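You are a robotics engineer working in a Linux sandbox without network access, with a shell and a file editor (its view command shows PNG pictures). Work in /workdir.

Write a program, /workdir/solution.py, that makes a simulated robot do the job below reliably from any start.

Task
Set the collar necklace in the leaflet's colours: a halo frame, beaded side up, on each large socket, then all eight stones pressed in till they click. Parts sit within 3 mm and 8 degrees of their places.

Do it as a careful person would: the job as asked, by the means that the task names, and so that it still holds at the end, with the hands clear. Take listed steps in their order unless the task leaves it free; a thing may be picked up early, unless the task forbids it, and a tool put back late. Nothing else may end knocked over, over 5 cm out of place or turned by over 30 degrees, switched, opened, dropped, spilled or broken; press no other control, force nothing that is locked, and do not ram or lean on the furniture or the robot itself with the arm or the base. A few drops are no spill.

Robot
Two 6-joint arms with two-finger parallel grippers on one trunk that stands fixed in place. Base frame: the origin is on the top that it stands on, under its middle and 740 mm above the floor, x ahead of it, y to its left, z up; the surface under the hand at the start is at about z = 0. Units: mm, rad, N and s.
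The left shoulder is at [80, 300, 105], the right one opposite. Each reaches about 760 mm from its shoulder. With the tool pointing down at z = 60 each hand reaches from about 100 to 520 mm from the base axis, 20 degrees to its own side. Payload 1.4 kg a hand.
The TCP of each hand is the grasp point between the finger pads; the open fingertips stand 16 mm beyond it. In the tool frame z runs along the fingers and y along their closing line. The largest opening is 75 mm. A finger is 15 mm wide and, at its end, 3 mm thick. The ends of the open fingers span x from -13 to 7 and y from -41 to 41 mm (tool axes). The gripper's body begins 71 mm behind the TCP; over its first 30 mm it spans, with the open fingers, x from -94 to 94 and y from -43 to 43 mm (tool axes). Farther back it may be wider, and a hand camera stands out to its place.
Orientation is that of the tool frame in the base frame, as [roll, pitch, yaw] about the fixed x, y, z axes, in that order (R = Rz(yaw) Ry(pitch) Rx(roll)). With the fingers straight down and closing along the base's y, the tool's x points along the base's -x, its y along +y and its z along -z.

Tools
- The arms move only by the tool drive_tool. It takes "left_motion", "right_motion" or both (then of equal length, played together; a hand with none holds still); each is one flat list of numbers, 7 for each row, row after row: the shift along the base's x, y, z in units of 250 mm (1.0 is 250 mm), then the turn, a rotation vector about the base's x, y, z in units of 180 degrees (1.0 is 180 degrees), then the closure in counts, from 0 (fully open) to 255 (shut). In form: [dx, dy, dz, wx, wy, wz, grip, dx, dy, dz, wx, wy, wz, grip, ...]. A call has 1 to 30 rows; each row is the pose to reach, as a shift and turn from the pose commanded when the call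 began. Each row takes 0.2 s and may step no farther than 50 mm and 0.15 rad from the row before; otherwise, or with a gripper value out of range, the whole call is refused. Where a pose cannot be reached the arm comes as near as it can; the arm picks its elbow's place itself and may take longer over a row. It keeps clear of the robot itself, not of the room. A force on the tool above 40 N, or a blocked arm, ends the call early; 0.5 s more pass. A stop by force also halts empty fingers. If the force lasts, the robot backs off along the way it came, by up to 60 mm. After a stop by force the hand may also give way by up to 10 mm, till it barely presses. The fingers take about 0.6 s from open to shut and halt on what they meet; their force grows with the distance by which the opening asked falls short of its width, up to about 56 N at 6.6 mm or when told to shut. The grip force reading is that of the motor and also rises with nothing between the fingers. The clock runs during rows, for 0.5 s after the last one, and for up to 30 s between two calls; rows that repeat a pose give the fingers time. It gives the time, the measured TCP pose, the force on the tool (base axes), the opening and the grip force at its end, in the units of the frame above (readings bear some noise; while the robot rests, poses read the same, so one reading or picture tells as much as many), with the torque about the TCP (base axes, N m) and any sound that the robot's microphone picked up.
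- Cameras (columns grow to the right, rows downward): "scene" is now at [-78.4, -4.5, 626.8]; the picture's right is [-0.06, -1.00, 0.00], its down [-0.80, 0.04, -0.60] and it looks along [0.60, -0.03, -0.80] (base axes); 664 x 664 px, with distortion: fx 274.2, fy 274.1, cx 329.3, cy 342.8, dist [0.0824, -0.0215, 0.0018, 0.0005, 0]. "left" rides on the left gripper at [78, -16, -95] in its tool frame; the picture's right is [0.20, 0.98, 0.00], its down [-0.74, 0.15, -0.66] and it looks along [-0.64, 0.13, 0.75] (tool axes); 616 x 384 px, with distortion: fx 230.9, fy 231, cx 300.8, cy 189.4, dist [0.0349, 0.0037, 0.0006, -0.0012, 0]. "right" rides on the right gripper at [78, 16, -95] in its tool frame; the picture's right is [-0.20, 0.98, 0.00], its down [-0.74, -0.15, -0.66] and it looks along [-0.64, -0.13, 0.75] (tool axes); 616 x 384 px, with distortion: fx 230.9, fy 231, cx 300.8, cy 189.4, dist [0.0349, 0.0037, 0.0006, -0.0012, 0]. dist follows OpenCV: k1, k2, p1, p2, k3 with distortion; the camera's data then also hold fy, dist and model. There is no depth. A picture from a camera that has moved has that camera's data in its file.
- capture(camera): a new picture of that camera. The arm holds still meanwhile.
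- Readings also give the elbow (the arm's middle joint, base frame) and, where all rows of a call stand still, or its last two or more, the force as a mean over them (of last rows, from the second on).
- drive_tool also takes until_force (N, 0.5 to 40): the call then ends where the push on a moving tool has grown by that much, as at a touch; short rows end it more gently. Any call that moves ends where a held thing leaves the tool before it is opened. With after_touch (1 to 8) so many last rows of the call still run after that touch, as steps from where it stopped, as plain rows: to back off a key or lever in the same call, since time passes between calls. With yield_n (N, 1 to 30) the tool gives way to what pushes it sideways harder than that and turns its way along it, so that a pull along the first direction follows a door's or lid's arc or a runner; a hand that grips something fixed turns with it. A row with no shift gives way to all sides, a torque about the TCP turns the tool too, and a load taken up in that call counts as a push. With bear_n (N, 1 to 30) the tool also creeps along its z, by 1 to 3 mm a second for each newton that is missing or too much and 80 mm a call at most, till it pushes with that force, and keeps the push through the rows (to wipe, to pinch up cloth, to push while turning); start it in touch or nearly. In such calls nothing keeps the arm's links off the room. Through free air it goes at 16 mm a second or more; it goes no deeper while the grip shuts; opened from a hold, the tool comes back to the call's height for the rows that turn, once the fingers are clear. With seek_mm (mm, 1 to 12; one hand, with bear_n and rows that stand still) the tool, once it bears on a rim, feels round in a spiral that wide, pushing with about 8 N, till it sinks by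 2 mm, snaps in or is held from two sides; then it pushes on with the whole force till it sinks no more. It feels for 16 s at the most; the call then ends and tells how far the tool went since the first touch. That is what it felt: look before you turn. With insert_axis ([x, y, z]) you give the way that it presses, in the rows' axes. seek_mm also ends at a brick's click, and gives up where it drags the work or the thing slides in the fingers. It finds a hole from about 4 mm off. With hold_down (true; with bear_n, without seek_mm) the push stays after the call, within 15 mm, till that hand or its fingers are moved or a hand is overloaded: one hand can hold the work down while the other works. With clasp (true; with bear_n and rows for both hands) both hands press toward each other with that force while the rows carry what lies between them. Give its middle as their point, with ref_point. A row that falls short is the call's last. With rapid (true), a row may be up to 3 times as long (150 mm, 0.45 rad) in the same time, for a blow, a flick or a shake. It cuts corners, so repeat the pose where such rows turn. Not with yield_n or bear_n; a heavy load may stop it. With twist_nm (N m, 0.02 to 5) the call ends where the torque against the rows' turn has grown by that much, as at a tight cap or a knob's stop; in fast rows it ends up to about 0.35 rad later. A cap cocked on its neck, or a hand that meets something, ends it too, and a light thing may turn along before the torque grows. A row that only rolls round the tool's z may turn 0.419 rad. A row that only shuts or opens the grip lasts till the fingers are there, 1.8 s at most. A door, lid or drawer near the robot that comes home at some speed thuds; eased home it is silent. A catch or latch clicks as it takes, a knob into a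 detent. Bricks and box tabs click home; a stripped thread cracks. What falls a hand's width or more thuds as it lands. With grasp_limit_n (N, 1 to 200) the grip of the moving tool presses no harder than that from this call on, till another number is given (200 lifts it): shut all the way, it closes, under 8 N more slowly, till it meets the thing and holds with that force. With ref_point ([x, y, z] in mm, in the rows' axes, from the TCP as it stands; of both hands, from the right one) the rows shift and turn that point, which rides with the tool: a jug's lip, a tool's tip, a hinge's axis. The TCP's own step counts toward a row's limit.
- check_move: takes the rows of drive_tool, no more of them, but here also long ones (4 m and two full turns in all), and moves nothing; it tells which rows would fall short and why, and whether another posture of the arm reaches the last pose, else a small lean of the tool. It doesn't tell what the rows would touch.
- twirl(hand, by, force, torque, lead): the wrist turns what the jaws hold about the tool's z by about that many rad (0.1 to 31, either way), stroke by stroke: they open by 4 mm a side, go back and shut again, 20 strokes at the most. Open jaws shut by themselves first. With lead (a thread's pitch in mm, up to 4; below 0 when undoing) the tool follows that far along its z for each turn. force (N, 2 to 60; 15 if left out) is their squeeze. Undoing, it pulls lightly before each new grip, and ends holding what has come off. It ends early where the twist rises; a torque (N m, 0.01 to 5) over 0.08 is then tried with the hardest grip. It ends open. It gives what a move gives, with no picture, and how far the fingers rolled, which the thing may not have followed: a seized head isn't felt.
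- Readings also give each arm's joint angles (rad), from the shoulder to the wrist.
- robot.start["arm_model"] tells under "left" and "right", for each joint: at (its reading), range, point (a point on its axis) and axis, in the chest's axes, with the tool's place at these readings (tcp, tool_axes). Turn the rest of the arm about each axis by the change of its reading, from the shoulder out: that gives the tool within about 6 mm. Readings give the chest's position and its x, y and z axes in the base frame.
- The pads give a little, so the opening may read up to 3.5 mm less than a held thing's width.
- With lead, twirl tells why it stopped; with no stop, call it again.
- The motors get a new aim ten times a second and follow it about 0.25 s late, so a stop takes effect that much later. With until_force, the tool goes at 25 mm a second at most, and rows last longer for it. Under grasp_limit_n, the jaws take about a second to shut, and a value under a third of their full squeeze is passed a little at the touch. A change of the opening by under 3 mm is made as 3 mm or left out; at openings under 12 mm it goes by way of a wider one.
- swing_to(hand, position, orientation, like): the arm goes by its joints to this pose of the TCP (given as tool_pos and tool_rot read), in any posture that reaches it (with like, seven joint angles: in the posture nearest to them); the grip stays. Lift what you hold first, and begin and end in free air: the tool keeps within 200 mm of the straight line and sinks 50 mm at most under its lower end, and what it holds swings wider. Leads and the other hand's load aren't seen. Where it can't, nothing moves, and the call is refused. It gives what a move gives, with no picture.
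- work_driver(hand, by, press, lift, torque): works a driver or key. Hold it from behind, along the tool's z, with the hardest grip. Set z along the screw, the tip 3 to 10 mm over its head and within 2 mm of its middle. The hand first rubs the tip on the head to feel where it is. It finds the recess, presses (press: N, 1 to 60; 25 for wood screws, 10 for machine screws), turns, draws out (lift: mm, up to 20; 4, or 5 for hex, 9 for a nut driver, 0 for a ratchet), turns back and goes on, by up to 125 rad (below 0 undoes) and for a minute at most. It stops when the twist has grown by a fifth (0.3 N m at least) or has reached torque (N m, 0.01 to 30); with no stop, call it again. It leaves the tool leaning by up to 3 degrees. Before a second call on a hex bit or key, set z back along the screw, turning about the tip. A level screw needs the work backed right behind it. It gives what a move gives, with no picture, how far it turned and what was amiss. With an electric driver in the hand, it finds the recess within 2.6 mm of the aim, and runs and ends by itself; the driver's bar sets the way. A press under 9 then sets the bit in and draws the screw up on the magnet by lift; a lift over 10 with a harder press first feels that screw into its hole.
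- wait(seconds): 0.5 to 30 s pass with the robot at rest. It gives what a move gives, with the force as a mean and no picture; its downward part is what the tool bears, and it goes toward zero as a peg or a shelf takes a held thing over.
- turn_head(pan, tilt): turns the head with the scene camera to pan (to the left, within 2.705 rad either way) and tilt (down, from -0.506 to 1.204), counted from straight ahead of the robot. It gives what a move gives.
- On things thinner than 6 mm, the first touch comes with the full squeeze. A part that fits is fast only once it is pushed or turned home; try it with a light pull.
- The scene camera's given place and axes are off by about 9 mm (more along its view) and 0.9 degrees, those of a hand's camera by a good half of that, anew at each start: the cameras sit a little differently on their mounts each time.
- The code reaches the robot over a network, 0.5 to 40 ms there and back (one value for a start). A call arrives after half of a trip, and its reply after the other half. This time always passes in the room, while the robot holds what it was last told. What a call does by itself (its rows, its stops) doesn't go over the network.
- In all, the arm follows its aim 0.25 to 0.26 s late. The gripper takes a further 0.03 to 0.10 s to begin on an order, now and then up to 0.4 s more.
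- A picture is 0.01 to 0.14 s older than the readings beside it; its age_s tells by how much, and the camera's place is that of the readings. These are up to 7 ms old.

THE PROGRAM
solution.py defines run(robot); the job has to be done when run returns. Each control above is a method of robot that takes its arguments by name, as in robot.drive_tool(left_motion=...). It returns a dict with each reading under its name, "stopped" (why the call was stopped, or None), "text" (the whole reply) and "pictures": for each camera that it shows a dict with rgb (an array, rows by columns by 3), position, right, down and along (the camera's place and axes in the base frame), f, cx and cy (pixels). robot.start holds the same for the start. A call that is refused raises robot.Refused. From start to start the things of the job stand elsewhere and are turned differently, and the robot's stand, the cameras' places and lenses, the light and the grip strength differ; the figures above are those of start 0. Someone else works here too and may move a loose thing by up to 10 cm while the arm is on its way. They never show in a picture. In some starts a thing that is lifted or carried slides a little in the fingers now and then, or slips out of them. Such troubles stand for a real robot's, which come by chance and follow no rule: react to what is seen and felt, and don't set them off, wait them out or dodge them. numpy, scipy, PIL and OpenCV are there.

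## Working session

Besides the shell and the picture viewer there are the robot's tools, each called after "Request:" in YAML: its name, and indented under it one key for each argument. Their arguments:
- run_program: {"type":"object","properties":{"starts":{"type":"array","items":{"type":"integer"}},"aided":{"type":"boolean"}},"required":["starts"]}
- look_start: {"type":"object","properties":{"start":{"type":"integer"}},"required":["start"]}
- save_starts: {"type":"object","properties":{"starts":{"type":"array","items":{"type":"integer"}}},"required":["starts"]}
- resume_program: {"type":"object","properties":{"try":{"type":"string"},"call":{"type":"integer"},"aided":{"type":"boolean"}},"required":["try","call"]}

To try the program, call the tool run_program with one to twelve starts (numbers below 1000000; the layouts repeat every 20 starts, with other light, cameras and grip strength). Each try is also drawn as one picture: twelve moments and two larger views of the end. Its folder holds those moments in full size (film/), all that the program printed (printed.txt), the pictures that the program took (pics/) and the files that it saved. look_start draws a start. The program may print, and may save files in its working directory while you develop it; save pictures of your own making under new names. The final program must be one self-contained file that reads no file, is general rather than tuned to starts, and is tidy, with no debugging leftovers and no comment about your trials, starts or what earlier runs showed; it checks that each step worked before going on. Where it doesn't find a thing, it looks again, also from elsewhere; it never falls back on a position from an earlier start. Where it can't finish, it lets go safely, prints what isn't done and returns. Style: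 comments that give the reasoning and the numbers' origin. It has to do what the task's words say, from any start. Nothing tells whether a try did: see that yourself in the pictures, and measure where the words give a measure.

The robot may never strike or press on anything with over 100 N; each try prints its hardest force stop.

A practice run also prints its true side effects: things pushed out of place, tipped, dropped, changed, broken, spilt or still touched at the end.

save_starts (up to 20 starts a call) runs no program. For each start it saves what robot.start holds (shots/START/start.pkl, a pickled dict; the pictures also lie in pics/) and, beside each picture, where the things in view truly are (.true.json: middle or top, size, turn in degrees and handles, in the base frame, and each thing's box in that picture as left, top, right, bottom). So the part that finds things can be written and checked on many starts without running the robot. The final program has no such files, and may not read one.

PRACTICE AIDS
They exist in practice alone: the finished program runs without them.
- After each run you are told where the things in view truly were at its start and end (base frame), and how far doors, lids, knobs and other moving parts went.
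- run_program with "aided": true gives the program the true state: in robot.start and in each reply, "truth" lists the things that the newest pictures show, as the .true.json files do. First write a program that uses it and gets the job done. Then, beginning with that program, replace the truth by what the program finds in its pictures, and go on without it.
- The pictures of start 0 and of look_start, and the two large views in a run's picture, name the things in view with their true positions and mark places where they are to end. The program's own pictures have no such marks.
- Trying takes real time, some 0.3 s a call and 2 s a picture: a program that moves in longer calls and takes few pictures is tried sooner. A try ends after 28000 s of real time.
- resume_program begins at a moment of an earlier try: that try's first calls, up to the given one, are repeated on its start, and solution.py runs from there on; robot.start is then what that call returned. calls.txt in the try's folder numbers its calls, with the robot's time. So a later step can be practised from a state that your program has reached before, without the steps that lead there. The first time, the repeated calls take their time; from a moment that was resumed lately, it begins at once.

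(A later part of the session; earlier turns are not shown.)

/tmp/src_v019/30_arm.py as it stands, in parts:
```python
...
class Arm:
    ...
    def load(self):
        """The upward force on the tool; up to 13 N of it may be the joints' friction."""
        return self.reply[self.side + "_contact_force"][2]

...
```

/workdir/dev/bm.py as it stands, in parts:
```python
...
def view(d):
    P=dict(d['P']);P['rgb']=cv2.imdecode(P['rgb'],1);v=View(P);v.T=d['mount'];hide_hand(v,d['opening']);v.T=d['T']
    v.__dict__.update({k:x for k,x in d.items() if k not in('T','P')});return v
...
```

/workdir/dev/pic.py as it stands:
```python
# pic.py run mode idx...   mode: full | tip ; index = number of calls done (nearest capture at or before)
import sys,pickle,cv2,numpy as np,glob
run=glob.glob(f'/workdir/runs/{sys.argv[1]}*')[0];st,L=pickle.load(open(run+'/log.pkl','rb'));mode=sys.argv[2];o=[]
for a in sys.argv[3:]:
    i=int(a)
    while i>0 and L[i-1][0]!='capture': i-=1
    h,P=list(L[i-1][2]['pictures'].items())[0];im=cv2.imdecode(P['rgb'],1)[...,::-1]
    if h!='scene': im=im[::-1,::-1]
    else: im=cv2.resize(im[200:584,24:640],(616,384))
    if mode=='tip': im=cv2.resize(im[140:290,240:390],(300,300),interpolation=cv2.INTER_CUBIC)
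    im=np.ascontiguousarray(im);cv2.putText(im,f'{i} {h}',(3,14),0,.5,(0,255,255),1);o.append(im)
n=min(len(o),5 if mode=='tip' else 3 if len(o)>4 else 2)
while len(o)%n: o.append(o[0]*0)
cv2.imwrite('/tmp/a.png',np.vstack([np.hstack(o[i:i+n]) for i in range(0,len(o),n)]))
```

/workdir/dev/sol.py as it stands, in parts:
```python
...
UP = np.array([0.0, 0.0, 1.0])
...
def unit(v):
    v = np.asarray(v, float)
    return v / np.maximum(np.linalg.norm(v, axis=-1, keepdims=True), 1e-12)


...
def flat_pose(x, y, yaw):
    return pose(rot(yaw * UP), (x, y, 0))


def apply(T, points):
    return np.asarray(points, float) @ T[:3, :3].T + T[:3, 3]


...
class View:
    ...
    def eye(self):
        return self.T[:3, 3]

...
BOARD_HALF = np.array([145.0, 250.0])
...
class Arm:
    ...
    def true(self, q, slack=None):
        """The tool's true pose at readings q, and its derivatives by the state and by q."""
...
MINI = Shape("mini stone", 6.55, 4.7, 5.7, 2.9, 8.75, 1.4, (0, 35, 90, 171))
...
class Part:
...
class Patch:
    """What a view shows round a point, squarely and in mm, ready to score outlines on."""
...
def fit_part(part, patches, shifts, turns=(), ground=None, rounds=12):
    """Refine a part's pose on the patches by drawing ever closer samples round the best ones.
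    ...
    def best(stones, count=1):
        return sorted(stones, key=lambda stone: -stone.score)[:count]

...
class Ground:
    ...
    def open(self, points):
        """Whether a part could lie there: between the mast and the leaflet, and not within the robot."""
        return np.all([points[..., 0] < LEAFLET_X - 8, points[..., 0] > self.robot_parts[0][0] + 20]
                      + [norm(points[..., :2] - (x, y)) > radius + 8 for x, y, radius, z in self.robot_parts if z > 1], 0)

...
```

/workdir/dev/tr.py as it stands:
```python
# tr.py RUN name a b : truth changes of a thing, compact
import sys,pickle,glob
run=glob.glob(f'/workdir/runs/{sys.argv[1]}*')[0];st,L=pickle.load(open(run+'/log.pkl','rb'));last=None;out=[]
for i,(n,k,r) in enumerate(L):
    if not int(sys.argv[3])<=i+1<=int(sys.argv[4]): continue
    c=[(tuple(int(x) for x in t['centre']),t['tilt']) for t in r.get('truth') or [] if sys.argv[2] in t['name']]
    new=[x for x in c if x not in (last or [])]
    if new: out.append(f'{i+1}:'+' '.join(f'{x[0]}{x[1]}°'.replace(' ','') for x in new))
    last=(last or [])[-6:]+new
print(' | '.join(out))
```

```bash
cd /workdir && cat src/45_parts.py
```

```text
# ------------------------------------------------------- measuring the parts

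@dataclass(frozen=True)
class Shape:
    """A round part. Its origin is the middle of its rim's top face."""
    name: str
    radius: float
    rim: float            # height of the rim that the fingers take
    inner: float          # radius of a stone's dome or a frame's hole
    dome: float           # height over the origin
    foot: float           # depth under the origin: a stone's stud, a frame's underside
    stud: float           # the stud's radius
    rests: tuple          # tilts (degrees) of its axis at which it lies still on level ground

    def hull(self):
        rings = [(self.radius, 0), (self.radius, -self.rim), (0.65 * self.radius, -self.rim),
                 (self.stud, -self.foot), (0.6 * self.inner, 0.8 * self.dome), (0.2 * self.inner, self.dome)]
        return np.concatenate([r * heading(np.arange(12) * np.pi / 6) + z * UP for r, z in rings])


# A stone rests on its stud, on stud and rim, on its rim or on its dome.
FRAME = Shape("frame", 15.0, 2.4, 6.3, 0.0, 2.4, 0.0, (0,))
LARGE = Shape("large stone", 10.1, 4.7, 8.8, 4.2, 8.9, 2.1, (0, 24, 90, 171))
MINI = Shape("mini stone", 6.55, 4.7, 5.7, 2.9, 8.75, 1.4, (0, 35, 90, 171))

# The kit's colours as log(R / G) and log(B / G), which shade leaves alone.
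PALETTE = {"teal": (-1.5, -0.05), "pink": (1.15, 0.7), "purple": (0.6, 1.3), "red": (1.5, 0.15),
           "white": (0.0, 0.0), "gold": (0.27, -1.0), "black": (0.0, 0.05)}
STONES = {"teal": LARGE, "pink": LARGE, "purple": LARGE, "red": MINI}


def chroma(rgb):
    level = np.log(np.maximum(rgb, 0) + 8)
    return level[..., [0, 2]] - level[..., 1:2]


def depth_of(rgb, colour):
    """How far rgb lies from grey towards that colour; under 0 once it is 34 degrees off that hue."""
    c, hue = chroma(rgb), unit(PALETTE[colour])
    return c @ hue - 1.5 * np.abs(c @ [-hue[1], hue[0]])


def likeness(rgb, colour, full=None):
    """1 where rgb has that colour to 2/3 of its full depth, falling to 0 at a fifth of it."""
    return np.clip(depth_of(rgb, colour) / (full or norm(PALETTE[colour])) * 2.2 - 0.45, 0, 1)


@dataclass(eq=False)
class Part:
    shape: Shape
    colour: str           # None while a stone lies on its face
    centre: np.ndarray
    axis: np.ndarray
    score: float = 0.0

    def moved(self, T):
        return replace(self, centre=apply(T, self.centre), axis=T[:3, :3] @ self.axis)

    @property
    def middle(self):
        """The middle of the rim, where the fingers take it."""
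        return self.centre - self.shape.rim / 2 * self.axis

    @property
    def foot(self):
        return self.centre - self.shape.foot * self.axis

    @property
    def across(self):
        return np.linalg.svd(self.axis[None])[2][1:]

    @property
    def hull(self):
        return self.centre + self.shape.hull() @ np.r_[self.across, [self.axis]]

    @property
    def top(self):
        return self.hull[:, 2].max()

    def rested(self, tilt, floor):
        """The part as it would rest on floor with that tilt."""
        axis = np.sin(tilt) * unit(self.axis * [1, 1, 0] + 1e-9) + np.cos(tilt) * UP
        part = replace(self, centre=self.middle + self.shape.rim / 2 * axis, axis=axis)
        part.centre[2] += floor - part.hull[:, 2].min()
        return part

    def __str__(self):
        return f"{self.colour or 'overturned'} {self.shape.name}"


class Patch:
    """What a view shows round a point, squarely and in mm, ready to score outlines on."""
    HALF, PITCH = 24.0, 0.3

    def __init__(self, view, middle):
        self.eye, self.range = view.eye, norm(middle - view.eye)
        self.ahead = unit(middle - view.eye)
        side = unit(np.cross(self.ahead, view.T[:3, 1]))
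        self.plane = np.array([side, np.cross(self.ahead, side)])
        span = np.arange(-self.HALF, self.HALF, self.PITCH)
        uv = view.project(middle + np.stack(np.meshgrid(span, span), -1) @ self.plane)
        self.rgb = np.maximum(view.sample(uv, how=cv2.INTER_CUBIC), 0)
        self.clear = view.sample(uv, view.clear, cv2.INTER_NEAREST).astype(np.float32)
        self.pixel = self.range / view.focal[0]          # mm
        self.maps = {}

    def soften(self, image, width):
        return cv2.GaussianBlur(image.astype(np.float32), (0, 0), max(width, 0.05) / self.PITCH)

    def tint(self, colour):
        """The share of that colour in each pixel.

        Shade and sheen take up to half of a dome's colour, so it is judged by the deepest that the
        patch's middle shows. Blur mixes evenly, so the edge lies at half of the level next to it.
        """
        middle = self.rgb[55:-55, 55:-55]
        like = likeness(self.rgb, colour, max(np.percentile(depth_of(middle, colour), 75), 0.4 * norm(PALETTE[colour])))
        own = (self.rgb * like[..., None] ** 3).sum((0, 1)) / ((like ** 3).sum() + 1e-3)
        channel = own - own.mean()
        share = self.rgb @ channel - np.abs(self.rgb @ np.cross(channel, unit([1, 1, 1])))
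        share = np.maximum(share / (channel @ channel + 100), 0)
        near = cv2.getStructuringElement(cv2.MORPH_ELLIPSE, (11, 11))
        share /= np.maximum(self.soften(cv2.dilate(share, near), 0.6), 0.35)
        return np.minimum(share, 1) * self.soften(cv2.dilate(like, np.ones((9, 9))), 0.3)

    def slopes(self, colour, blur):
        """The picture's gradient tensor, the gradient of its likeness to colour, and where it is clear."""
        if (colour, blur) not in self.maps:
            gx, gy = np.gradient(self.soften(np.log(self.rgb + 12), 0.4 * self.pixel),
                                 self.PITCH / self.pixel, axis=(1, 0))
            tensor = np.stack([gx * gx, gx * gy, gy * gy], -1).mean(2)
            # Faint and glaring edges should count alike: 4 % a pixel gives half of the full score.
            peak = self.soften(cv2.dilate(tensor[..., 0] + tensor[..., 2], np.ones((7, 7))), 0.6)
            tensor = self.soften(tensor / (peak + 0.04 ** 2)[..., None], blur)
            width = np.hypot(blur, 0.6 * self.pixel)
            like = self.soften(self.tint(colour), np.hypot(blur, 0.3 * self.pixel)) if colour else 0 * self.clear
            fall = np.gradient(-2.5 * width * like, self.PITCH, axis=(1, 0))
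            self.maps[colour, blur] = tensor, np.dstack([*fall, self.clear]).astype(np.float32)
        return self.maps[colour, blur]

    def shifts(self, doubt):
        """The two likeliest shifts that show in this picture, for a place with that doubt along each axis."""
        spread = self.plane * np.square(doubt)
        return np.linalg.solve(np.linalg.cholesky(spread @ self.plane.T), spread)

    def spot(self, points):
        """The patch's cells that show points."""
        sight = points - self.eye
        where = sight @ self.plane.T * self.range / (sight @ self.ahead)[..., None]
        return ((where + self.HALF) / self.PITCH).astype(np.float32).reshape(1, -1, 2)

    def colours(self, points):
        cells = self.spot(points)
        return cv2.remap(self.rgb, cells, None, cv2.INTER_LINEAR)[0][
            cv2.remap(self.clear, cells, None, cv2.INTER_NEAREST)[0] > 0]

    def blotch(self, point):
        """How much darker than its surroundings the darkest place within 2 mm of point is."""
        level = np.log(self.rgb.mean(2) + 12)
        dark = self.soften(level, 1.2) - self.soften(level, 0.35 * self.pixel)
        dark = cv2.dilate(dark * self.clear, cv2.getStructuringElement(cv2.MORPH_ELLIPSE, (13, 13)))
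        return cv2.remap(dark, self.spot(point), None, cv2.INTER_LINEAR)[0, 0]

    def outline(self, shape, coloured, centres, axes, count=20):
        """For many poses at once: the part's rings as points, normals and visible lengths.

        The rings are the dome's (or hole's) edge, the rim's upper and lower edge, and the stud.
        Each shows as an ellipse, drawn with y along the part's axis.
        """
        sight = centres - self.eye
        scale = self.range / (sight @ self.ahead)
        cos = -(axes * unit(sight)).sum(1)[:, None]
        sin, flat = np.sqrt(np.maximum(1 - cos ** 2, 0)), np.abs(cos)
        ey = unit((axes + cos * unit(sight)) @ self.plane.T + 1e-6)
        ex = ey[:, ::-1] * [1, -1]
        angle = (np.arange(count) + 0.5) * 2 * np.pi / count
        c, s = np.cos(angle), np.sin(angle)
        above, upper = cos > 0, s > 0
        bulge = np.hypot(shape.inner * cos, shape.dome * sin)
        rings = [(shape.inner, np.where(upper, bulge, shape.inner * flat), 0),
                 (shape.radius, shape.radius * flat, 0),
                 (shape.radius, shape.radius * flat, -shape.rim * sin),
                 (shape.stud, shape.stud, (1.5 - shape.foot) * sin)]
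        x, y, nx, ny = (np.stack(np.broadcast_arrays(*column, cos), 1)[:, :-1] for column in
                        zip(*[(a * c, b * s + shift, b * c, a * s + 1e-6) for a, b, shift in rings]))
        length = np.hypot(nx, ny)

        def within(k, a, b, shift):
            return (x[:, k] / a) ** 2 + ((y[:, k] - shift) / np.maximum(b, 1e-3)) ** 2 < 1

        # A white dome's edge runs into its bezel's, so it counts only where it stands out.
        # The rim mirrors the ground, so its far edge is faint, and it counts only clear of the near one.
        far = 0.7 * np.minimum(np.abs(ny[:, 1]) / length[:, 1] * shape.rim * sin / (2.5 * self.pixel), 1)
        seen = [above & (coloured or shape is FRAME) | upper & ~within(0, *rings[1]),
                np.where(above, ~(upper & within(1, shape.inner, bulge, 0)), upper * far),
                np.where(above, ~upper * far, 1),
                ~above | ~upper & ~within(3, *rings[2])]
        ex, ey = ex[:, None, None], ey[:, None, None]
        points = (sight @ self.plane.T)[:, None, None] + x[..., None] * ex + y[..., None] * ey
        normals = (nx[..., None] * ex + ny[..., None] * ey) / length[..., None]
        weights = length * np.stack(np.broadcast_arrays(*seen), 1) / (count * shape.radius)
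        return points * scale[:, None, None, None], normals, weights

    def score(self, shape, colour, centres, axes, blur=0.0):
        """How well the edges bear out each pose: about 0.7 for each clear ring, under 0 for none."""
        points, normals, weights = self.outline(shape, bool(colour), centres, axes)
        grid = ((points + self.HALF) / self.PITCH).astype(np.float32).reshape(len(centres), -1, 2)
        (xx, xy, yy), (gx, gy, clear) = (
            np.moveaxis(cv2.remap(image, grid, None, cv2.INTER_LINEAR).reshape(*weights.shape, 3), -1, 0)
            for image in self.slopes(colour, blur))
        nx, ny = np.moveaxis(normals, -1, 0)
        edge = xx * nx * nx + 2 * xy * nx * ny + yy * ny * ny - 0.15
        edge[:, 3] = 2 * ((xx + yy)[:, 3] - 0.2)      # a stud glints in all directions
        if colour:
            edge[:, 0] = 2 * ((gx * nx + gy * ny)[:, 0] - 0.25)
        return (edge * weights * clear).sum((1, 2))


def fit_part(part, patches, shifts, turns=(), ground=None, rounds=12):
    """Refine a part's pose on the patches by drawing ever closer samples round the best ones.

    shifts (mm) and turns (rotation vectors) are the ways in which the pose may be off, each as long
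    as its doubt. Given the ground, the part has to rest on it.
    """
    rng = np.random.default_rng(0)
    colour = part.colour if part.colour in STONES else None
    weights = np.array([patch.pixel for patch in patches]) ** -1.0
    weights /= weights.sum()
    ways = np.array([(*shift, 0, 0, 0) for shift in shifts] + [(0, 0, 0, *turn) for turn in turns])
    mean, root = np.zeros(len(ways)), np.eye(len(ways))
    hull = part.hull - part.centre

    def judge(samples, blur):
        twists = samples @ ways
        turned = Rotation.from_rotvec(twists[:, 3:]).as_matrix()
        axes = turned @ part.axis
        # Turn about the part's middle, whose place the pictures tell best.
        centres = part.centre + twists[:, :3] + (axes - part.axis) * part.shape.rim / 3
        score = sum(w * patch.score(part.shape, colour, centres, axes, blur) for w, patch in zip(weights, patches))
        if ground:
            points = centres[:, None] + hull @ turned.transpose(0, 2, 1)
            sunk = (ground.support(points) - points[..., 2]).max(1)
            afloat = (points[..., 2] - ground.height(points, 1)).min(1)
            score -= 0.06 * np.clip(np.maximum(sunk, afloat) - 0.5, 0, 3)
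        return score, centres, axes

    for _ in range(rounds):
        draws = rng.normal(size=(12 * len(ways), len(ways))) @ root.T
        samples = mean + np.r_[draws, -draws]
        blur = 0.9 if norm((root.T @ ways[:, :3]).ravel()) > 2.2 else 0.0
        score = judge(samples, blur)[0] - 0.003 * (samples ** 2).sum(1)
        best = samples[np.argsort(-score)[:3 * len(ways) + 1]]
        # The spread is taken about the old mean, so that it stays wide while the mean still moves.
        root = np.linalg.cholesky(0.7 * (best - mean).T @ (best - mean) / len(best) + 0.1 * root @ root.T)
        mean = best[:2 * len(ways)].mean(0)
    score, centres, axes = judge(mean[None], 0.0)
    return Part(part.shape, part.colour, centres[0], axes[0], score[0])


def ring_points(part, radii, z=0.0):
    circle = heading(np.arange(24) * np.pi / 12)[:, :2] @ part.across
    return np.concatenate([part.centre + z * part.axis + r * circle for r in radii])


def best_views(views, point, count=4):
    """The nearest views that show point and a good part of its surroundings."""
    around = point + np.r_[[np.zeros(3)], 7 * heading(np.arange(6.0))]
    shown = [v for v in views if v.placed and v.sees(around).sum() >= 6]
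    shown.sort(key=lambda v: norm(v.eye - point))
    return [v for v in shown[:count] if norm(v.eye - point) < 1.8 * norm(shown[0].eye - point)]


def on_post(part):
    return part.shape is FRAME and norm(POSTS - part.centre[:2]).min() < 3


def recognise_frame(views, point, ground):
    """The frame near point, if there is one. Gold and black both lack the blue of all that they lie on."""
    views = best_views(views, point)
    if not views:
        return None
    patches = [Patch(v, point) for v in views]
    frame = fit_part(Part(FRAME, "black", point, UP), patches, np.diag([2, 2, 1.5]), 0.15 * LEVEL, ground)
    # What a level frame rests on tells its height better than the pictures.
    floor = POST_SEAT if on_post(frame) else ground.support(frame.hull).max()
    if on_post(frame) or tilt_of(frame.axis) < 9 * DEG and abs(frame.foot[2] - floor) < 1.8:
        frame = fit_part(frame.rested(0, floor), patches, LEVEL, rounds=7)
    ring, outside = ([p.colours(ring_points(frame, radii)) for p in patches] for radii in ((9, 11, 13), (18, 19)))
    pairs = [(a, b) for a, b in zip(ring, outside) if min(len(a), len(b)) > 20]
    if not pairs:
        return None
    lack = np.median([np.log((np.median(b[:, 2]) + 8) / (np.median(a[:, 2]) + 8)) for a, b in pairs])
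    hue = np.median([np.median(chroma(a), 0) for a, _ in pairs], 0)
    frame.colour = min(("gold", "black"), key=lambda name: norm(hue - PALETTE[name]))
    note('frame?',frame.centre,frame.score,lack,hue)  #dbg
    return frame if frame.score > 0.12 and lack > 0.15 and norm(hue - PALETTE[frame.colour]) < 0.6 else None


def recognise_stone(views, point, ground):
    """The stone that explains the pictures near point best, in any attitude; its score tells how well."""
    views = best_views(views, point)
    if not views:
        return None
    patches = [Patch(v, point) for v in views]
    disc = point + np.concatenate([r * heading(np.arange(12) * np.pi / 6) for r in (1.5, 3, 4.5, 6)])
    pixels = np.concatenate([p.colours(disc) for p in patches])
    shares = {name: likeness(pixels, name).mean() for name in STONES}
    colour = max(shares, key=shares.get)
    kinds = [(STONES[colour], colour)] if shares[colour] > 0.12 else [(MINI, "white"), (LARGE, None)]

    def checked(stone):
        """Lower the score for what outlines don't tell.

        Dome and back look much alike. But a white dome is smooth (blotches under 5 %), whereas a
        back has no colour, and its stud makes a blotch of 10 % and more.
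        """
        faults = []
        for patch in patches:
            if patch.ahead @ stone.axis < -0.5 and stone.colour == "white":
                faults.append(3 * (patch.blotch(stone.centre + 1.5 * stone.axis) - 0.05))
            elif patch.ahead @ stone.axis > 0.6:
                back = patch.colours(ring_points(stone, (3.5, 4.5), -stone.shape.rim))
                faults.append(max(8 * (0.09 - patch.blotch(stone.foot + 2.5 * stone.axis)),
                                  likeness(back, colour).sum() / max(len(back), 1)))
        stone.score -= max(np.mean(faults or [0]), 0) + 0.3 * (stone.colour is None and stone.axis[2] > 0)
        return stone

    def best(stones, count=1):
        return sorted(stones, key=lambda stone: -stone.score)[:count]

    fits = []
    for shape, name in kinds:
        for tilt, count in ((0, 1), (45, 6), (95, 8), (180, 1))[0 if name else 2:]:
            axes = [rot(heading(a) * tilt * DEG) @ UP for a in np.arange(count) * 2 * np.pi / count]
            guesses = [Part(shape, name, point + 2 * axis, axis) for axis in axes]
            guesses = [fit_part(g, patches, 2.2 * np.eye(3), 0.3 * g.across, ground, 4) for g in guesses]
            fits += [checked(fit_part(g, patches, np.eye(3), 0.2 * g.across, ground, 9))
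                     for g in best(guesses, 2 if name else 1)]
    # On level ground the way in which a stone can rest tells its height and tilt better than the pictures.
    rests = []
    for free in best(fits, 3):
        for floor in set(ground.support(free.middle + 1.5 * heading(np.arange(6.0)))):
            for tilt in free.shape.rests:
                if abs(tilt * DEG - tilt_of(free.axis)) < 25 * DEG:
                    stone = checked(fit_part(free.rested(tilt * DEG, floor), patches, LEVEL,
                                             [(0.3 if tilt < 120 else 1.5) * UP], ground, 8))
                    hull = stone.hull
                    if tilt == 0 or (ground.height(hull, 1) < np.maximum(hull[:, 2] - 1, floor + 0.1)).all():
                        rests.append(replace(stone, score=stone.score * (1.1 if 0 < tilt < 60 else 1.25)))

    def likelihood(stone):
        """The score, less a fifth for a slight tilt with nothing to lean on."""
        hull = stone.hull
        free = (ground.height(hull, 2) <= np.maximum(hull[:, 2] - 2, ground.support(hull).min())).all()
        return stone.score * (0.8 if free and stone in fits and stone.axis[2] > 0.5 else 1)

    stone = max(fits + rests, key=likelihood)
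    if stone.colour not in STONES:
        # A white dome and a stone's silver back are grey and light, unlike the mat, the table and the robot.
        body = np.concatenate([p.colours(ring_points(stone, (1, 2.5, 4), -1.0)) for p in patches])
        pale = ((norm(chroma(body)) < 0.3) & (body.mean(1) > 50)).sum() / max(len(body), 1)
        note('pale',pale,np.median(body,0))  #dbg
        stone.score -= max(0.7 - pale, 0)
    if stone.colour == "white" and stone.axis[2] < -0.3:
        stone.colour = None
    return stone


def hints(views, ground, low, high):
    """Places between the corners low and high that may hold a frame or a stone, likeliest first.

    The views are laid over each other at the parts' heights. A frame shows as a ring without blue,
    a stone by its colour or by edges where the board and the collar have none.
    """
    xs, ys = (np.arange(a - 20, b + 20, 1.5) for a, b in zip(low, high))
    grid = np.stack(np.broadcast_arrays(xs[:, None], ys[None], 0.0), -1)
    layers = np.array([3.0, 8.0, 12.0, 16.5, 20.5])
    total, weights = np.zeros((len(layers), *grid.shape[:2], 2)), np.zeros((len(layers), *grid.shape[:2], 1))
    known = ground.edges()
    for view in views:
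        if not view.placed:
            continue
        level = np.log(view.rgb + 12)
        slope = np.array(np.gradient(cv2.GaussianBlur(level, (0, 0), 0.7), axis=(0, 1)))
        energy = (slope ** 2).sum(0).mean(2)
        energy /= energy + 0.05 ** 2
        plain = view.clear.copy()
        uv = np.round(view.project(known)).astype(int)
        uv = uv[((uv >= 0) & (uv < plain.shape[::-1])).all(1)]
        plain[uv[:, 1], uv[:, 0]] = 0
        colour = np.max([likeness(view.rgb, name) for name in STONES], 0)
        marks = np.dstack([energy * cv2.erode(plain, np.ones((5, 5), np.uint8)) + colour,
                           level[..., 2], view.clear]).astype(np.float32)
        for k, z in enumerate(layers):
            seen = view.sample(view.project(grid + z * UP), marks)
            weight = (seen[..., 2:] > 0.99) * (150 / norm(grid + z * UP - view.eye))[..., None] ** 4
            total[k] += weight * seen[..., :2]
            weights[k] += weight
    fused, floor = total / (weights + 1e-9), ground.support(grid)
    radius = norm(np.mgrid[-14:15, -14:15].T) * 1.5

    def mean(image, inner, outer):
        kernel = (radius >= inner) & (radius < outer)
        return cv2.filter2D(image, -1, kernel / kernel.sum())

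    def peaks(responses, height, least):
        layer = np.abs(layers[:, None, None] - floor - height).argmin(0)
        response = np.take_along_axis(np.array(responses), layer[None], 0)[0] * ground.open(grid)
        cells = np.argwhere((response == cv2.dilate(response, np.ones((9, 9)))) & (response > least))
        found = [(response[i, j], np.array([xs[i], ys[j], floor[i, j] + height])) for i, j in cells]
        return sorted((pair for pair in found if (pair[1][:2] >= low).all() and (pair[1][:2] <= high).all()),
                      key=lambda pair: -pair[0])

    return (peaks([(mean(f[..., 1], 17, 21) - mean(f[..., 1], 8, 14)) * (cv2.erode(w[..., 0], np.ones((29, 29))) > 0)
                   for f, w in zip(fused, weights)], 2.5, 0.15),
            peaks([mean(f[..., 0], 0, 7.5) - 0.5 * mean(f[..., 0], 13, 18) for f in fused], 7.0, 0.06))
```

```bash
cd /workdir && cat dev/bm.py dev/mkdata.py | head -150; (timeout 500 python3 dev/mkdata.py 022 2>&1 | tail -12); ls -la data | tail -25; df -h /workdir | tail -1
```

```text
import sys,glob,pickle;sys.path.insert(0,'/workdir/dev')
import os;os.environ['OMP_NUM_THREADS']=os.environ['OPENBLAS_NUM_THREADS']='1'
from sv import *
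from multiprocessing import Pool
cv2.setNumThreads(1)
def view(d):
    P=dict(d['P']);P['rgb']=cv2.imdecode(P['rgb'],1);v=View(P);v.T=d['mount'];hide_hand(v,d['opening']);v.T=d['T']
    v.__dict__.update({k:x for k,x in d.items() if k not in('T','P')});return v
def cases(pat='',kind=None):
    for f in sorted(glob.glob(f'/workdir/data/{pat}*.pkl')):
        for c in pickle.load(open(f,'rb')):
            if not kind or c['kind']==kind: c['run']=f.split('/')[-1][:-4].replace('_start','.');yield c
def ground_of(v): return Ground(v.collar,[(-400,0,50,700)],[Part(FRAME,'gold',c+1.0*UP,UP) for n,c,t in v.truth if 'halo' in n])
def inspect_case(c):
    vs=[view(d) for d in c['views']];g=ground_of(vs[-1]);s=recognise_stone(vs,c['point']-2.35*UP,g);S=[]
    if s and c['truth']:
        for d in c['sights']:
            v=view(d);t=[x for x in v.truth if x[0]==c['truth'][0] and norm(x[1]-c['truth'][1])<2.5]
            P=Patch(v,s.middle);f=fit_part(s,[P],P.shifts((1.5,1.5,.5)),rounds=8);side=unit(v.T[:3,0]*[1,1,0])
            S.append((v.n,bool(t),f.score,(f.centre-s.centre)@np.cross(UP,side),(f.centre-s.centre)@side))
    return dict(run=c['run'],n=c['n'],truth=c['truth'],stone=s and vars(s)|{'shape':s.shape.name},sights=S)
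def report(R):
    err={};sc={};sg={}
    for r in R:
        s,t=r['stone'],r['truth'];tag=f"{r['run']} {r['n']}"
        if t is None:
            if s and s['score']>.15: print('FALSE',tag,s['shape'],s['colour'],round(s['score'],2),s['centre'])
            continue
        col=t[0].split()[0];kind=col+(' over' if t[2]>120 else ' side' if t[2]>70 else '')
        if not s: print('NONE',tag,t);continue
        tilt=tilt_of(s['axis'])/DEG
        bad=('mini' in t[0])!=('mini' in s['shape']) or s['colour'] not in((col,) if t[2]<80 else (col,None)) or abs(tilt-t[2])>12 or s['score']<.25
        if bad: print('BAD',tag,t[0],t[2],'->',s['shape'],s['colour'],round(tilt),round(s['score'],2))
        err.setdefault(kind,[]).append(tilt-t[2]);sc.setdefault(kind,[]).append(s['score'])
        for n,ok,score,a,b in r['sights']:
            if ok: sg.setdefault(kind,[]).append((score,a,b))
            if ok!=(score>.1): print('SIGHT',tag,n,kind,ok,round(score,2),round(a,1),round(b,1))
    for k in sorted(err):
        G=np.array(sg.get(k,[(0,0,0)]))
        print(f'{k:12s} n {len(err[k]):3d} tilt rms {np.sqrt(np.mean(np.clip(err[k],-15,15)**2)):.1f} score min {min(sc[k]):.2f} med {np.median(sc[k]):.2f} | sight n {len(G):3d} min {G[:,0].min():.2f} med {np.median(G[:,0]):.2f} along {G[:,1].mean():.2f}±{G[:,1].std():.2f} side {G[:,2].mean():.2f}±{G[:,2].std():.2f}')
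if __name__=='__main__':
    with Pool(2) as p: R=p.map(inspect_case,list(cases(sys.argv[1] if len(sys.argv)>1 else '','inspect')),chunksize=2)
    report(R)
# mkdata.py RUN... : cut inspect / sight / gauge cases out of aided runs -> /workdir/data/RUN.pkl
import sys,glob,pickle,re,os;sys.path.insert(0,'/workdir/dev')
from sol import *
os.makedirs('/workdir/data',exist_ok=True)
def vec(s): return np.array([float(x) for x in re.findall(r'-?\d+\.?\d*(?:e-?\d+)?',s)])
for pat in sys.argv[1:]:
  for d in sorted(glob.glob(f'/workdir/runs/{pat}*')):
    st,L=pickle.load(open(d+'/log.pkl','rb'));ev=pickle.load(open(d+'/ev.pkl','rb'))
    if not st.get('truth'): continue
    b=[t for r in [st]+[x[2] for x in L] for t in r.get('truth') or [] if 'board' in t['name']][0]
    B=np.linalg.inv(flat_pose(b['centre'][0],b['centre'][1],np.radians(b['yaw']+90)));V={}
    for n,k,e in ev:
        if k=='view' and e.get('tag') not in('survey','leaflet'):
            V[n]=dict(e,n=n,P=list(L[n-1][2]['pictures'].values())[0],truth=[(t['name'],apply(B,t['centre']),t['tilt']) for t in L[n-1][2]['truth'] if 'snap' in t['name'] or 'halo' in t['name']])
    cases=[];cur=None
    for line in open(d+'/notes.txt'):
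        m=re.match(r'\[(\d+)\] (\S+) (.*)',line)
        if not m: continue
        n,kind,rest=int(m[1]),m[2],m[3]
        if kind=='inspect' and n in V:
            p=vec(rest[rest.find('['):rest.find(']')]);vs=[V[k] for k in V if n-14<k<=n and V[k]['tag']=='close'][-3:]
            t=[x for v in vs for x in v['truth'] if 'snap' in x[0] and norm((x[1]-p)[:2])<9]
            cur=dict(kind='inspect',n=n,point=p,views=vs,truth=t[-1] if t else None,sights=[]);cases.append(cur)
        elif kind=='==' and 'frame' in rest:
            cur=dict(kind='frame',n=n,point=vec(rest[rest.find('['):rest.find(']')]),colour=rest.split()[1],sights=[]);cases.append(cur)
        elif kind=='sight' and n in V and cur and V[n]['tag']=='pick': cur['sights'].append(V[n])
        elif kind=='gauge' and n in V:
            if not cases or cases[-1]['kind']!='gauge': cases.append(dict(kind='gauge',n=n,views=[]))
            cases[-1]['views'].append(V[n])
    name=d.split('/')[-1];pickle.dump(cases,open(f'/workdir/data/{name}.pkl','wb'));print(name,Counter(c['kind'] for c in cases))
022_start203 Counter({'gauge': 15, 'inspect': 13, 'frame': 5})
022_start208 Counter({'inspect': 13, 'gauge': 13, 'frame': 5})
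022_start209 Counter({'gauge': 13, 'inspect': 10, 'frame': 5})
022_start217 Counter({'inspect': 28, 'gauge': 16, 'frame': 5})
022_start218 Counter({'gauge': 19, 'inspect': 17, 'frame': 5})
022_start219 Counter({'inspect': 14, 'gauge': 14, 'frame': 5})
total 925584
drwxr-xr-x 2 agent agent     4096 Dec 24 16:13 .
drwxr-xr-x 9 agent agent     4096 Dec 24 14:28 ..
-rw-r--r-- 1 agent agent  3126394 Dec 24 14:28 014_start7.pkl
-rw-r--r-- 1 agent agent 54555912 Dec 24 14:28 015_start7.pkl
-rw-r--r-- 1 agent agent 67492000 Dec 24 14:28 016_start10.pkl
-rw-r--r-- 1 agent agent 37693711 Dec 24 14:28 016_start16.pkl
-rw-r--r-- 1 agent agent 82460607 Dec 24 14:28 016_start18.pkl
-rw-r--r-- 1 agent agent 56236852 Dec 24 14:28 016_start4.pkl
-rw-r--r-- 1 agent agent 48381074 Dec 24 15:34 019_start212.pkl
-rw-r--r-- 1 agent agent 68559941 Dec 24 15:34 019_start215.pkl
-rw-r--r-- 1 agent agent 79586749 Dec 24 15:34 019_start216.pkl
-rw-r--r-- 1 agent agent 77549883 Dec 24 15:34 019_start217.pkl
-rw-r--r-- 1 agent agent 71174295 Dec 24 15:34 019_start218.pkl
-rw-r--r-- 1 agent agent 48886793 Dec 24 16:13 022_start203.pkl
-rw-r--r-- 1 agent agent 43112308 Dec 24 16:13 022_start208.pkl
-rw-r--r-- 1 agent agent 40679861 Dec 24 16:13 022_start209.pkl
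-rw-r--r-- 1 agent agent 60715328 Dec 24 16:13 022_start217.pkl
-rw-r--r-- 1 agent agent 59017090 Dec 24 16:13 022_start218.pkl
-rw-r--r-- 1 agent agent 48484321 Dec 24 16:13 022_start219.pkl
/dev/vda        252G  6.6G   75G   9% /
```

```bash
cd /workdir && python3 dev/pic.py 022_start219 full 737 744 757 764 768 1095
```

```text
(no output)
```

View /tmp/a.png

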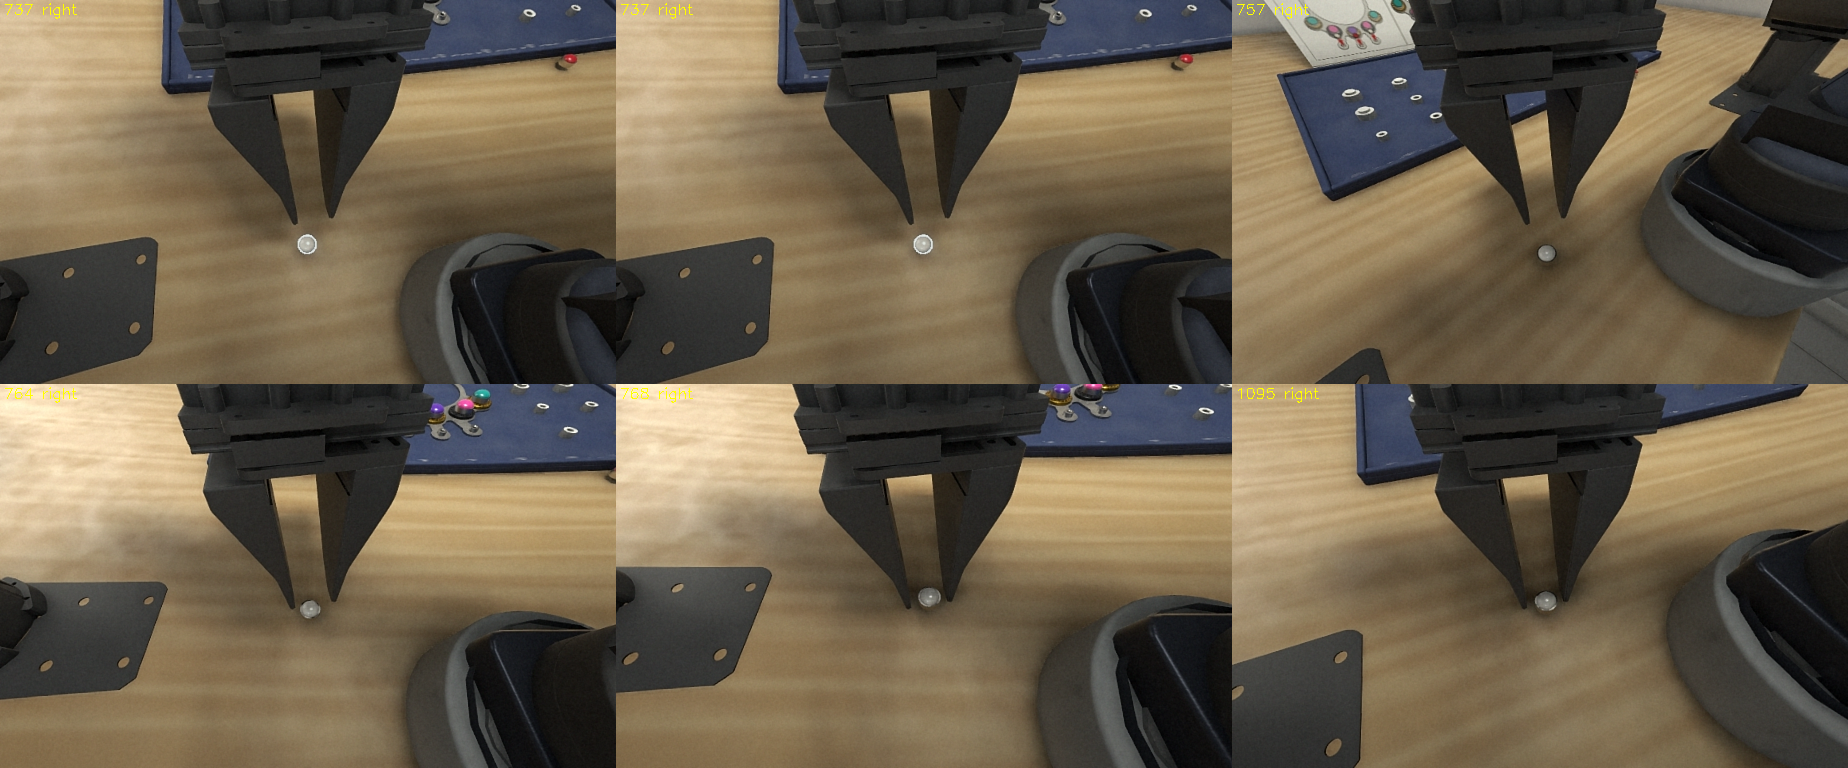

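```bash
cd /workdir && cat > /tmp/pos.py <<'E'
import sys,glob,json;sys.path.insert(0,'/workdir/dev')
from sol import *
for d in sorted(glob.glob('/workdir/shots/*'),key=lambda s:int(s.split('/')[-1]) if s.split('/')[-1].isdigit() else 0):
    T={}
    for f in glob.glob(d+'/**/*.true.json',recursive=True):
        j=json.load(open(f))
        for t in (j if isinstance(j,list) else j.get('things',j)):
            T[(t['name'],tuple(t['centre']))]=t
    T=list(T.values())
    b=[t for t in T if 'board' in t['name']]
    if not b: continue
    b=b[0];B=np.linalg.inv(flat_pose(b['centre'][0],b['centre'][1],np.radians(b['yaw']+90)))
    off=[(t['name'].split()[0]+('m' if 'mini' in t['name'] else ''),apply(B,t['centre'])[:2].round().astype(int).tolist(),[int(x) for x in t['centre'][:2]]) for t in T if 'snap' in t['name'] and (np.abs(apply(B,t['centre'])[:2])>BOARD_HALF).any()]
    print(d.split('/')[-1],[int(x) for x in b['centre'][:2]],round(b['yaw']+90),len([t for t in T if 'snap' in t['name']]),off)
E
python3 /tmp/pos.py; python3 dev/tr.py 022_start219 white 1 740 | cut -c1-400; cat src/40_locate.py
```

```text
0 [317, -102] 0 7 []
1 [367, -52] 0 8 []
2 [267, -2] 0 8 []
3 [267, -102] 0 8 []
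4 [317, -102] 0 8 [('teal', [-138, 256], [179, 154])]
5 [367, -52] 0 8 [('whitem', [-63, 279], [304, 227]), ('redm', [-241, -102], [126, -154])]
6 [367, -2] 0 8 [('whitem', [-55, 288], [312, 286]), ('redm', [-216, -138], [151, -140])]
7 [317, -2] 0 8 []
8 [367, -52] 0 8 [('pink', [-68, -286], [299, -338]), ('teal', [-77, 277], [290, 225]), ('whitem', [-192, -173], [175, -225])]
9 [367, -152] 0 8 [('redm', [-168, -133], [199, -285])]
10 [317, -102] 0 8 []
11 [367, 148] 0 8 [('teal', [-236, -115], [131, 33]), ('redm', [-172, -158], [195, -10])]
12 [317, -52] 0 8 [('teal', [-226, 141], [91, 89]), ('redm', [-160, -191], [157, -243])]
13 [317, -2] 0 7 [('pink', [-198, 118], [119, 116]), ('teal', [-180, 184], [137, 182])]
14 [317, -202] 0 7 []
15 [367, -52] 0 8 [('pink', [-175, 49], [192, -3]), ('teal', [-46, 287], [321, 235]), ('redm', [-216, -91], [151, -143])]
16 [367, -152] 0 8 [('teal', [-156, -92], [211, -244])]
17 [267, -102] 0 7 [('redm', [-153, -105], [114, -207])]
18 [367, -52] 0 7 [('pink', [-151, 209], [216, 157]), ('whitem', [-49, 282], [318, 230]), ('redm', [-205, -185], [162, -237])]
19 [367, -52] 0 8 [('teal', [-129, 287], [238, 235]), ('whitem', [-299, 152], [68, 100]), ('redm', [-159, -149], [208, -201])]
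1:(68,100,6)0° (450,-15,16)0° | 647:(451,-14,16)0°

# ------------------------------------------------- finding board and collar

def best_match(image, valid, shape, xs, ys, half, yaws, border=0):
    """Place and yaw at which shape(points), a pattern of plus and minus, fits a plan best.

    The pattern spans half to every side; its middle keeps border cells from the plan's ends.
    """
    pitch = xs[1] - xs[0]
    count = int(half / pitch)
    span = np.arange(-count, count + 1) * pitch
    grid = np.stack(np.broadcast_arrays(span[:, None], span[None], 0.0), -1)
    best = (-np.inf,)
    for yaw in yaws:
        pattern = shape(grid @ rot(yaw * UP)).astype(np.float32)
        score = cv2.filter2D((image * valid).astype(np.float32), -1, pattern / np.abs(pattern).sum(),
                             borderType=cv2.BORDER_CONSTANT)
        score = score[border:len(xs) - border, border:len(ys) - border]
        i, j = np.unravel_index(score.argmax(), score.shape)
        best = max(best, (score[i, j], xs[i + border], ys[j + border], yaw))
    return np.array(best[1:]), best[0]


def contrast(level, valid, width):
    """The logarithm of level over its mean round about, which takes out light and shade."""
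    level, valid = np.log(level + 12), valid.astype(np.float32)
    mean = cv2.GaussianBlur(level * valid, (0, 0), width) / (cv2.GaussianBlur(valid, (0, 0), width) + 1e-3)
    return np.clip(level - mean, -0.5, 0.5)


def match_collar(view, middle, within, yaws):
    xs, ys = (c + np.arange(-within - 135, within + 135, 1.5) for c in middle[:2])
    colours, valid = view.plan(xs, ys, PLATE_Z)

    def shape(points):
        plate = on_collar(points)
        border = on_collar(points, 7) & ~plate
        edge = plate & ~on_collar(points, -7)
        return edge / edge.sum() - border / border.sum()

    return best_match(contrast(colours[..., 0], valid, 8), valid, shape, xs, ys, 138, yaws, border=90)


def match_board(view):
    """The board's place in the base frame: a blue oblong that its table frames in warm colours."""
    xs, ys = np.arange(-50, 800, 4.0), np.arange(-750, 750, 4.0)
    colours, valid = view.plan(xs, ys, RIM_Z)
    blue = (colours[..., 2] - colours[..., 0]) / (colours[..., 2] + colours[..., 0] + 20)

    def shape(points):
        beyond = (np.abs(points[..., :2]) - BOARD_HALF).max(-1)
        return (np.abs(beyond) < 24) * -np.sign(beyond)

    return best_match(np.clip(blue, -0.15, 0.15), valid, shape, xs, ys, 320, np.arange(-30, 31, 2) * DEG)


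def track(view, carrier, covariance, collar, collar_doubt, reaches, start=None):
    """Fit a view's pose and the collar's place to the edges of board and collar.

    carrier is the pose that the camera rides on and covariance that pose's; collar is (x, y, yaw)
    with its doubt. Gives both anew, the carrier's covariance, and for the board and the collar
    how many edge points fit and how many should have been seen.
    """
    mount = np.linalg.inv(carrier) @ view.T
    information = np.zeros((9, 9))
    information[:6, :6], information[6:, 6:] = np.linalg.inv(covariance), np.diag(np.power(collar_doubt, -2.0))
    T, place = start or (carrier, collar)
    for reach in reaches:
        view.T = T @ mount
        lying = flat_pose(*place)
        loose = apply(lying, COLLAR_EDGE[0]), COLLAR_EDGE[1] @ lying[:3, :3].T
        points, tangents, channels = joined([(*loose, np.tile(RED, (len(loose[0]), 1))),
                                             BOARD_MARKS, board_sides(view.eye)])
        of_collar = np.arange(len(points)) < len(loose[0])
        offset, slope, step = view.edges(points, tangents, channels, reach)
        shown = view.sees(points)
        for centre, radius in view.hidden:
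            shown &= norm(np.cross(unit(points - view.eye), centre - view.eye)) > radius
        slope = slope * shown[:, None]
        rows = np.c_[-twist_rows(points, slope, T[:3, 3]),
                     twist_rows(points, slope, lying[:3, 3])[:, [0, 1, 5]] * of_collar[:, None]]
        twist, total, rest = robust_step(rows, offset, information, np.r_[gap(carrier, T), collar - place], reach)
        T, place = nudge(T, twist), place + twist[6:]
    view.T = T @ mount
    fits = shown & (step > 0) & (np.abs(rest) < 0.6)
    counts = [((fits & group).sum(), (shown & group).sum()) for group in (~of_collar, of_collar)]
    return T, place, np.linalg.inv(total)[:6, :6], counts


def find_board(picture):
    """From a scene picture: the board's pose in the base frame, the view in the board's frame, the collar."""
    view = View(picture)
    told = view.T
    view.T = np.linalg.inv(flat_pose(*match_board(view)[0])) @ told
    collar, _ = match_collar(view, COLLAR_ON_BOARD, 110, np.arange(-30, 31, 5) * DEG)
    covariance = np.diag(np.r_[15, 15, 15, [1.5 * DEG] * 3] ** 2)
    _, collar, _, counts = track(view, view.T, covariance, collar, (5, 5, 3 * DEG), (5, 4, 3, 2, 1.5))
    if min(fit / max(shown, 1) for fit, shown in counts) < 0.55:
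        return None
    view.placed = True
    # The camera is better placed by the board than by its own data; those only say where the
    # board lies on the level table: the yaw, and the spot under the camera.
    turn = told[:3, :3] @ view.T[:3, :3].T
    yaw = np.arctan2(turn[1, 0] - turn[0, 1], turn[0, 0] + turn[1, 1])
    return flat_pose(*(told[:3, 3] - rot(yaw * UP) @ view.eye)[:2], yaw), view, collar


def locate(arm, view, collar, collar_doubt):
    """Place a hand's view by the board and the collar, and teach the arm what was learnt.

    Gives the collar's place, or None where the collar doesn't show as it should.
    """
    carrier, covariance = arm.tool, arm.doubt()
    rough = arm.untaught
    start, reaches = None, (5, 3, 2, 1.5)
    if rough:
        # Too far off for edges: shift the arm till the collar lies where it is known to lie.
        found, _ = match_collar(view, collar, 50, collar[2] + np.arange(-9, 10, 3) * DEG)
        start = flat_pose(*collar) @ np.linalg.inv(flat_pose(*found)) @ carrier, collar
        reaches = (12, 10, 8, 6, 4, 3, 2, 1.5)
    T, place, after, counts = track(view, carrier, covariance, collar, collar_doubt, reaches, start)
    (board_fit, board_shown), (collar_fit, collar_shown) = counts
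    if not rough and collar_shown > 60 and collar_fit < 0.45 * collar_shown:
        # The collar is loose and may have been moved: search for it afresh.
        view.T = carrier @ arm.mount
        found, _ = match_collar(view, collar, 110, collar[2] + np.arange(-60, 61, 4) * DEG)
        again = track(view, carrier, covariance, found, (4, 4, 4 * DEG), (8, 5, 3, 2, 1.5))
        note('collar search',collar_fit,collar_shown,found,again[3])  #dbg
        if again[3][1][0] > max(1.3 * collar_fit, 50):
            T, place, after, counts = again
            (board_fit, board_shown), (collar_fit, collar_shown) = counts
    view.placed = board_fit + collar_fit > max(0.35 * (board_shown + collar_shown), 100 if rough else 20)
    event('locate',side=arm.side,gap=gap(T,carrier),counts=counts,place=place,placed=view.placed,T=T)  #dbg
    if view.placed:
        arm.learn(T, after)
    view.T = arm.tool @ arm.mount
    return place if view.placed and collar_fit > max(40, 0.4 * collar_shown) else None
```

```bash
cd /workdir && cat > /tmp/tri.py <<'E'
import sys;sys.path.insert(0,'/workdir/dev')
from bm import *
run='022_start219'
st,L=pickle.load(open(f'/workdir/runs/{run}/log.pkl','rb'));ev=pickle.load(open(f'/workdir/runs/{run}/ev.pkl','rb'))
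b=[t for t in st['truth'] if 'board' in t['name']][0];B=np.linalg.inv(flat_pose(b['centre'][0],b['centre'][1],np.radians(b['yaw']+90)))
tw=[t for t in st['truth'] if 'white' in t['name']];print(tw[0])
P0=min((apply(B,t['centre']) for t in tw),key=lambda p:p[0]);print(P0)
loc={n:e for n,k,e in ev if k=='locate'}
for n,k,e in ev:
    if k=='view' and (735<=n<=830 or 1050<n<1100):
        d=dict(e,n=n,P=list(L[n-1][2]['pictures'].values())[0]);v=view(d)
        c=np.r_[P0[:2],8.75];best=None
        P=Patch(v,c)
        for a in (-4,0,4):
          for bb in (-4,0,4):
            f=fit_part(Part(MINI,'white',c+np.array([a,bb])@P.plane,UP),[P],2*P.plane,rounds=8)
            if best is None or f.score>best.score: best=f
        ray=unit(best.centre-v.eye);hit=v.eye+ray*(8.75-v.eye[2])/ray[2]
        print(n,e['tag'],e['side'],'sc %.2f'%best.score,'hit-true',hit-c,'ray',ray,loc[n]['counts'],loc[n]['placed'],loc[n]['gap'][:3])
E
python3 /tmp/tri.py 2>&1 | sed 's/np.int64//g' | cut -c1-220
```

```text
{'name': 'white mini snap', 'centre': [68.0, 100.0, 6.0], 'size': [13.0, 13.0, 11.0], 'yaw': 152.0, 'tilt': 0, 'foot_top_z': [0.0, 12.0]}
[-299.  152.    6.]
737 close right sc 0.39 hit-true [0.31 1.23 0.  ] ray [ 0.16 -0.07 -0.98] [((40), (40)), ((0), (0))] True [-0.36  0.64 -0.17]
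745 close right sc 0.41 hit-true [-4.24  5.83  0.  ] ray [-0.41  0.52 -0.75] [((0), (0)), ((0), (0))] False [0. 0. 0.]
757 close right sc 0.22 hit-true [-0.79 -1.14  0.  ] ray [ 0.34 -0.31 -0.89] [((60), (63)), ((0), (0))] True [-0.88 -1.52 -2.07]
764 pick right sc 0.30 hit-true [-0.23  1.29  0.  ] ray [ 0.4  -0.01 -0.92] [((55), (62)), ((0), (0))] True [-0.22 -0.1  -0.39]
766 pick right sc 0.36 hit-true [0.58 1.6  0.  ] ray [ 0.41 -0.01 -0.91] [((58), (60)), ((0), (0))] True [-0.08 -0.13 -0.24]
768 pick right sc 0.34 hit-true [ 1.38  2.17 -0.  ] ray [ 0.45 -0.03 -0.89] [((36), (49)), ((0), (0))] True [-0.03  0.23 -0.06]
791 close right sc 0.33 hit-true [0.46 1.5  0.  ] ray [ 0.15 -0.09 -0.99] [((39), (40)), ((0), (0))] True [-0.27  0.11 -0.23]
797 close right sc 0.34 hit-true [-3.24  6.12  0.  ] ray [-0.27  0.61 -0.74] [((0), (3)), ((0), (0))] False [ 0.01 -0.31 -0.4 ]
818 close right sc 0.35 hit-true [-0.48  1.4   0.  ] ray [ 0.14 -0.11 -0.98] [((40), (40)), ((0), (0))] True [-0.33  0.6  -0.2 ]
825 close right sc 0.44 hit-true [-3.88  5.98 -0.  ] ray [-0.42  0.52 -0.74] [((0), (0)), ((0), (0))] False [0. 0. 0.]
1052 close right sc 0.47 hit-true [-2.32  6.24  0.  ] ray [-0.41  0.52 -0.75] [((0), (0)), ((0), (0))] False [0. 0. 0.]
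1061 close right sc 0.19 hit-true [-0.87 -1.36  0.  ] ray [ 0.32 -0.32 -0.89] [((60), (64)), ((0), (0))] True [-0.57 -1.38 -1.84]
1070 close right sc 0.34 hit-true [0.15 1.13 0.  ] ray [ 0.15 -0.1  -0.98] [((39), (40)), ((0), (0))] True [-0.21  0.15 -0.19]
1076 pick right sc 0.27 hit-true [0.33 0.99 0.  ] ray [ 0.39 -0.15 -0.91] [((4), (5)), ((0), (0))] False [ 0.05 -0.44 -0.17]
1079 pick right sc 0.26 hit-true [0.98 1.38 0.  ] ray [ 0.39 -0.16 -0.91] [((0), (4)), ((0), (0))] False [ 0.02 -0.27 -0.11]
1081 pick right sc 0.34 hit-true [0.54 1.39 0.  ] ray [ 0.39 -0.17 -0.9 ] [((0), (0)), ((0), (0))] False [0. 0. 0.]
1095 pick right sc 0.35 hit-true [-0.01  1.06  0.  ] ray [ 0.4  -0.18 -0.9 ] [((0), (0)), ((0), (0))] False [0. 0. 0.]
1098 pick right sc 0.15 hit-true [ 0.41 -0.66  0.  ] ray [ 0.42 -0.18 -0.89] [((0), (2)), ((0), (0))] False [ 0.   -0.01 -0.  ]
```

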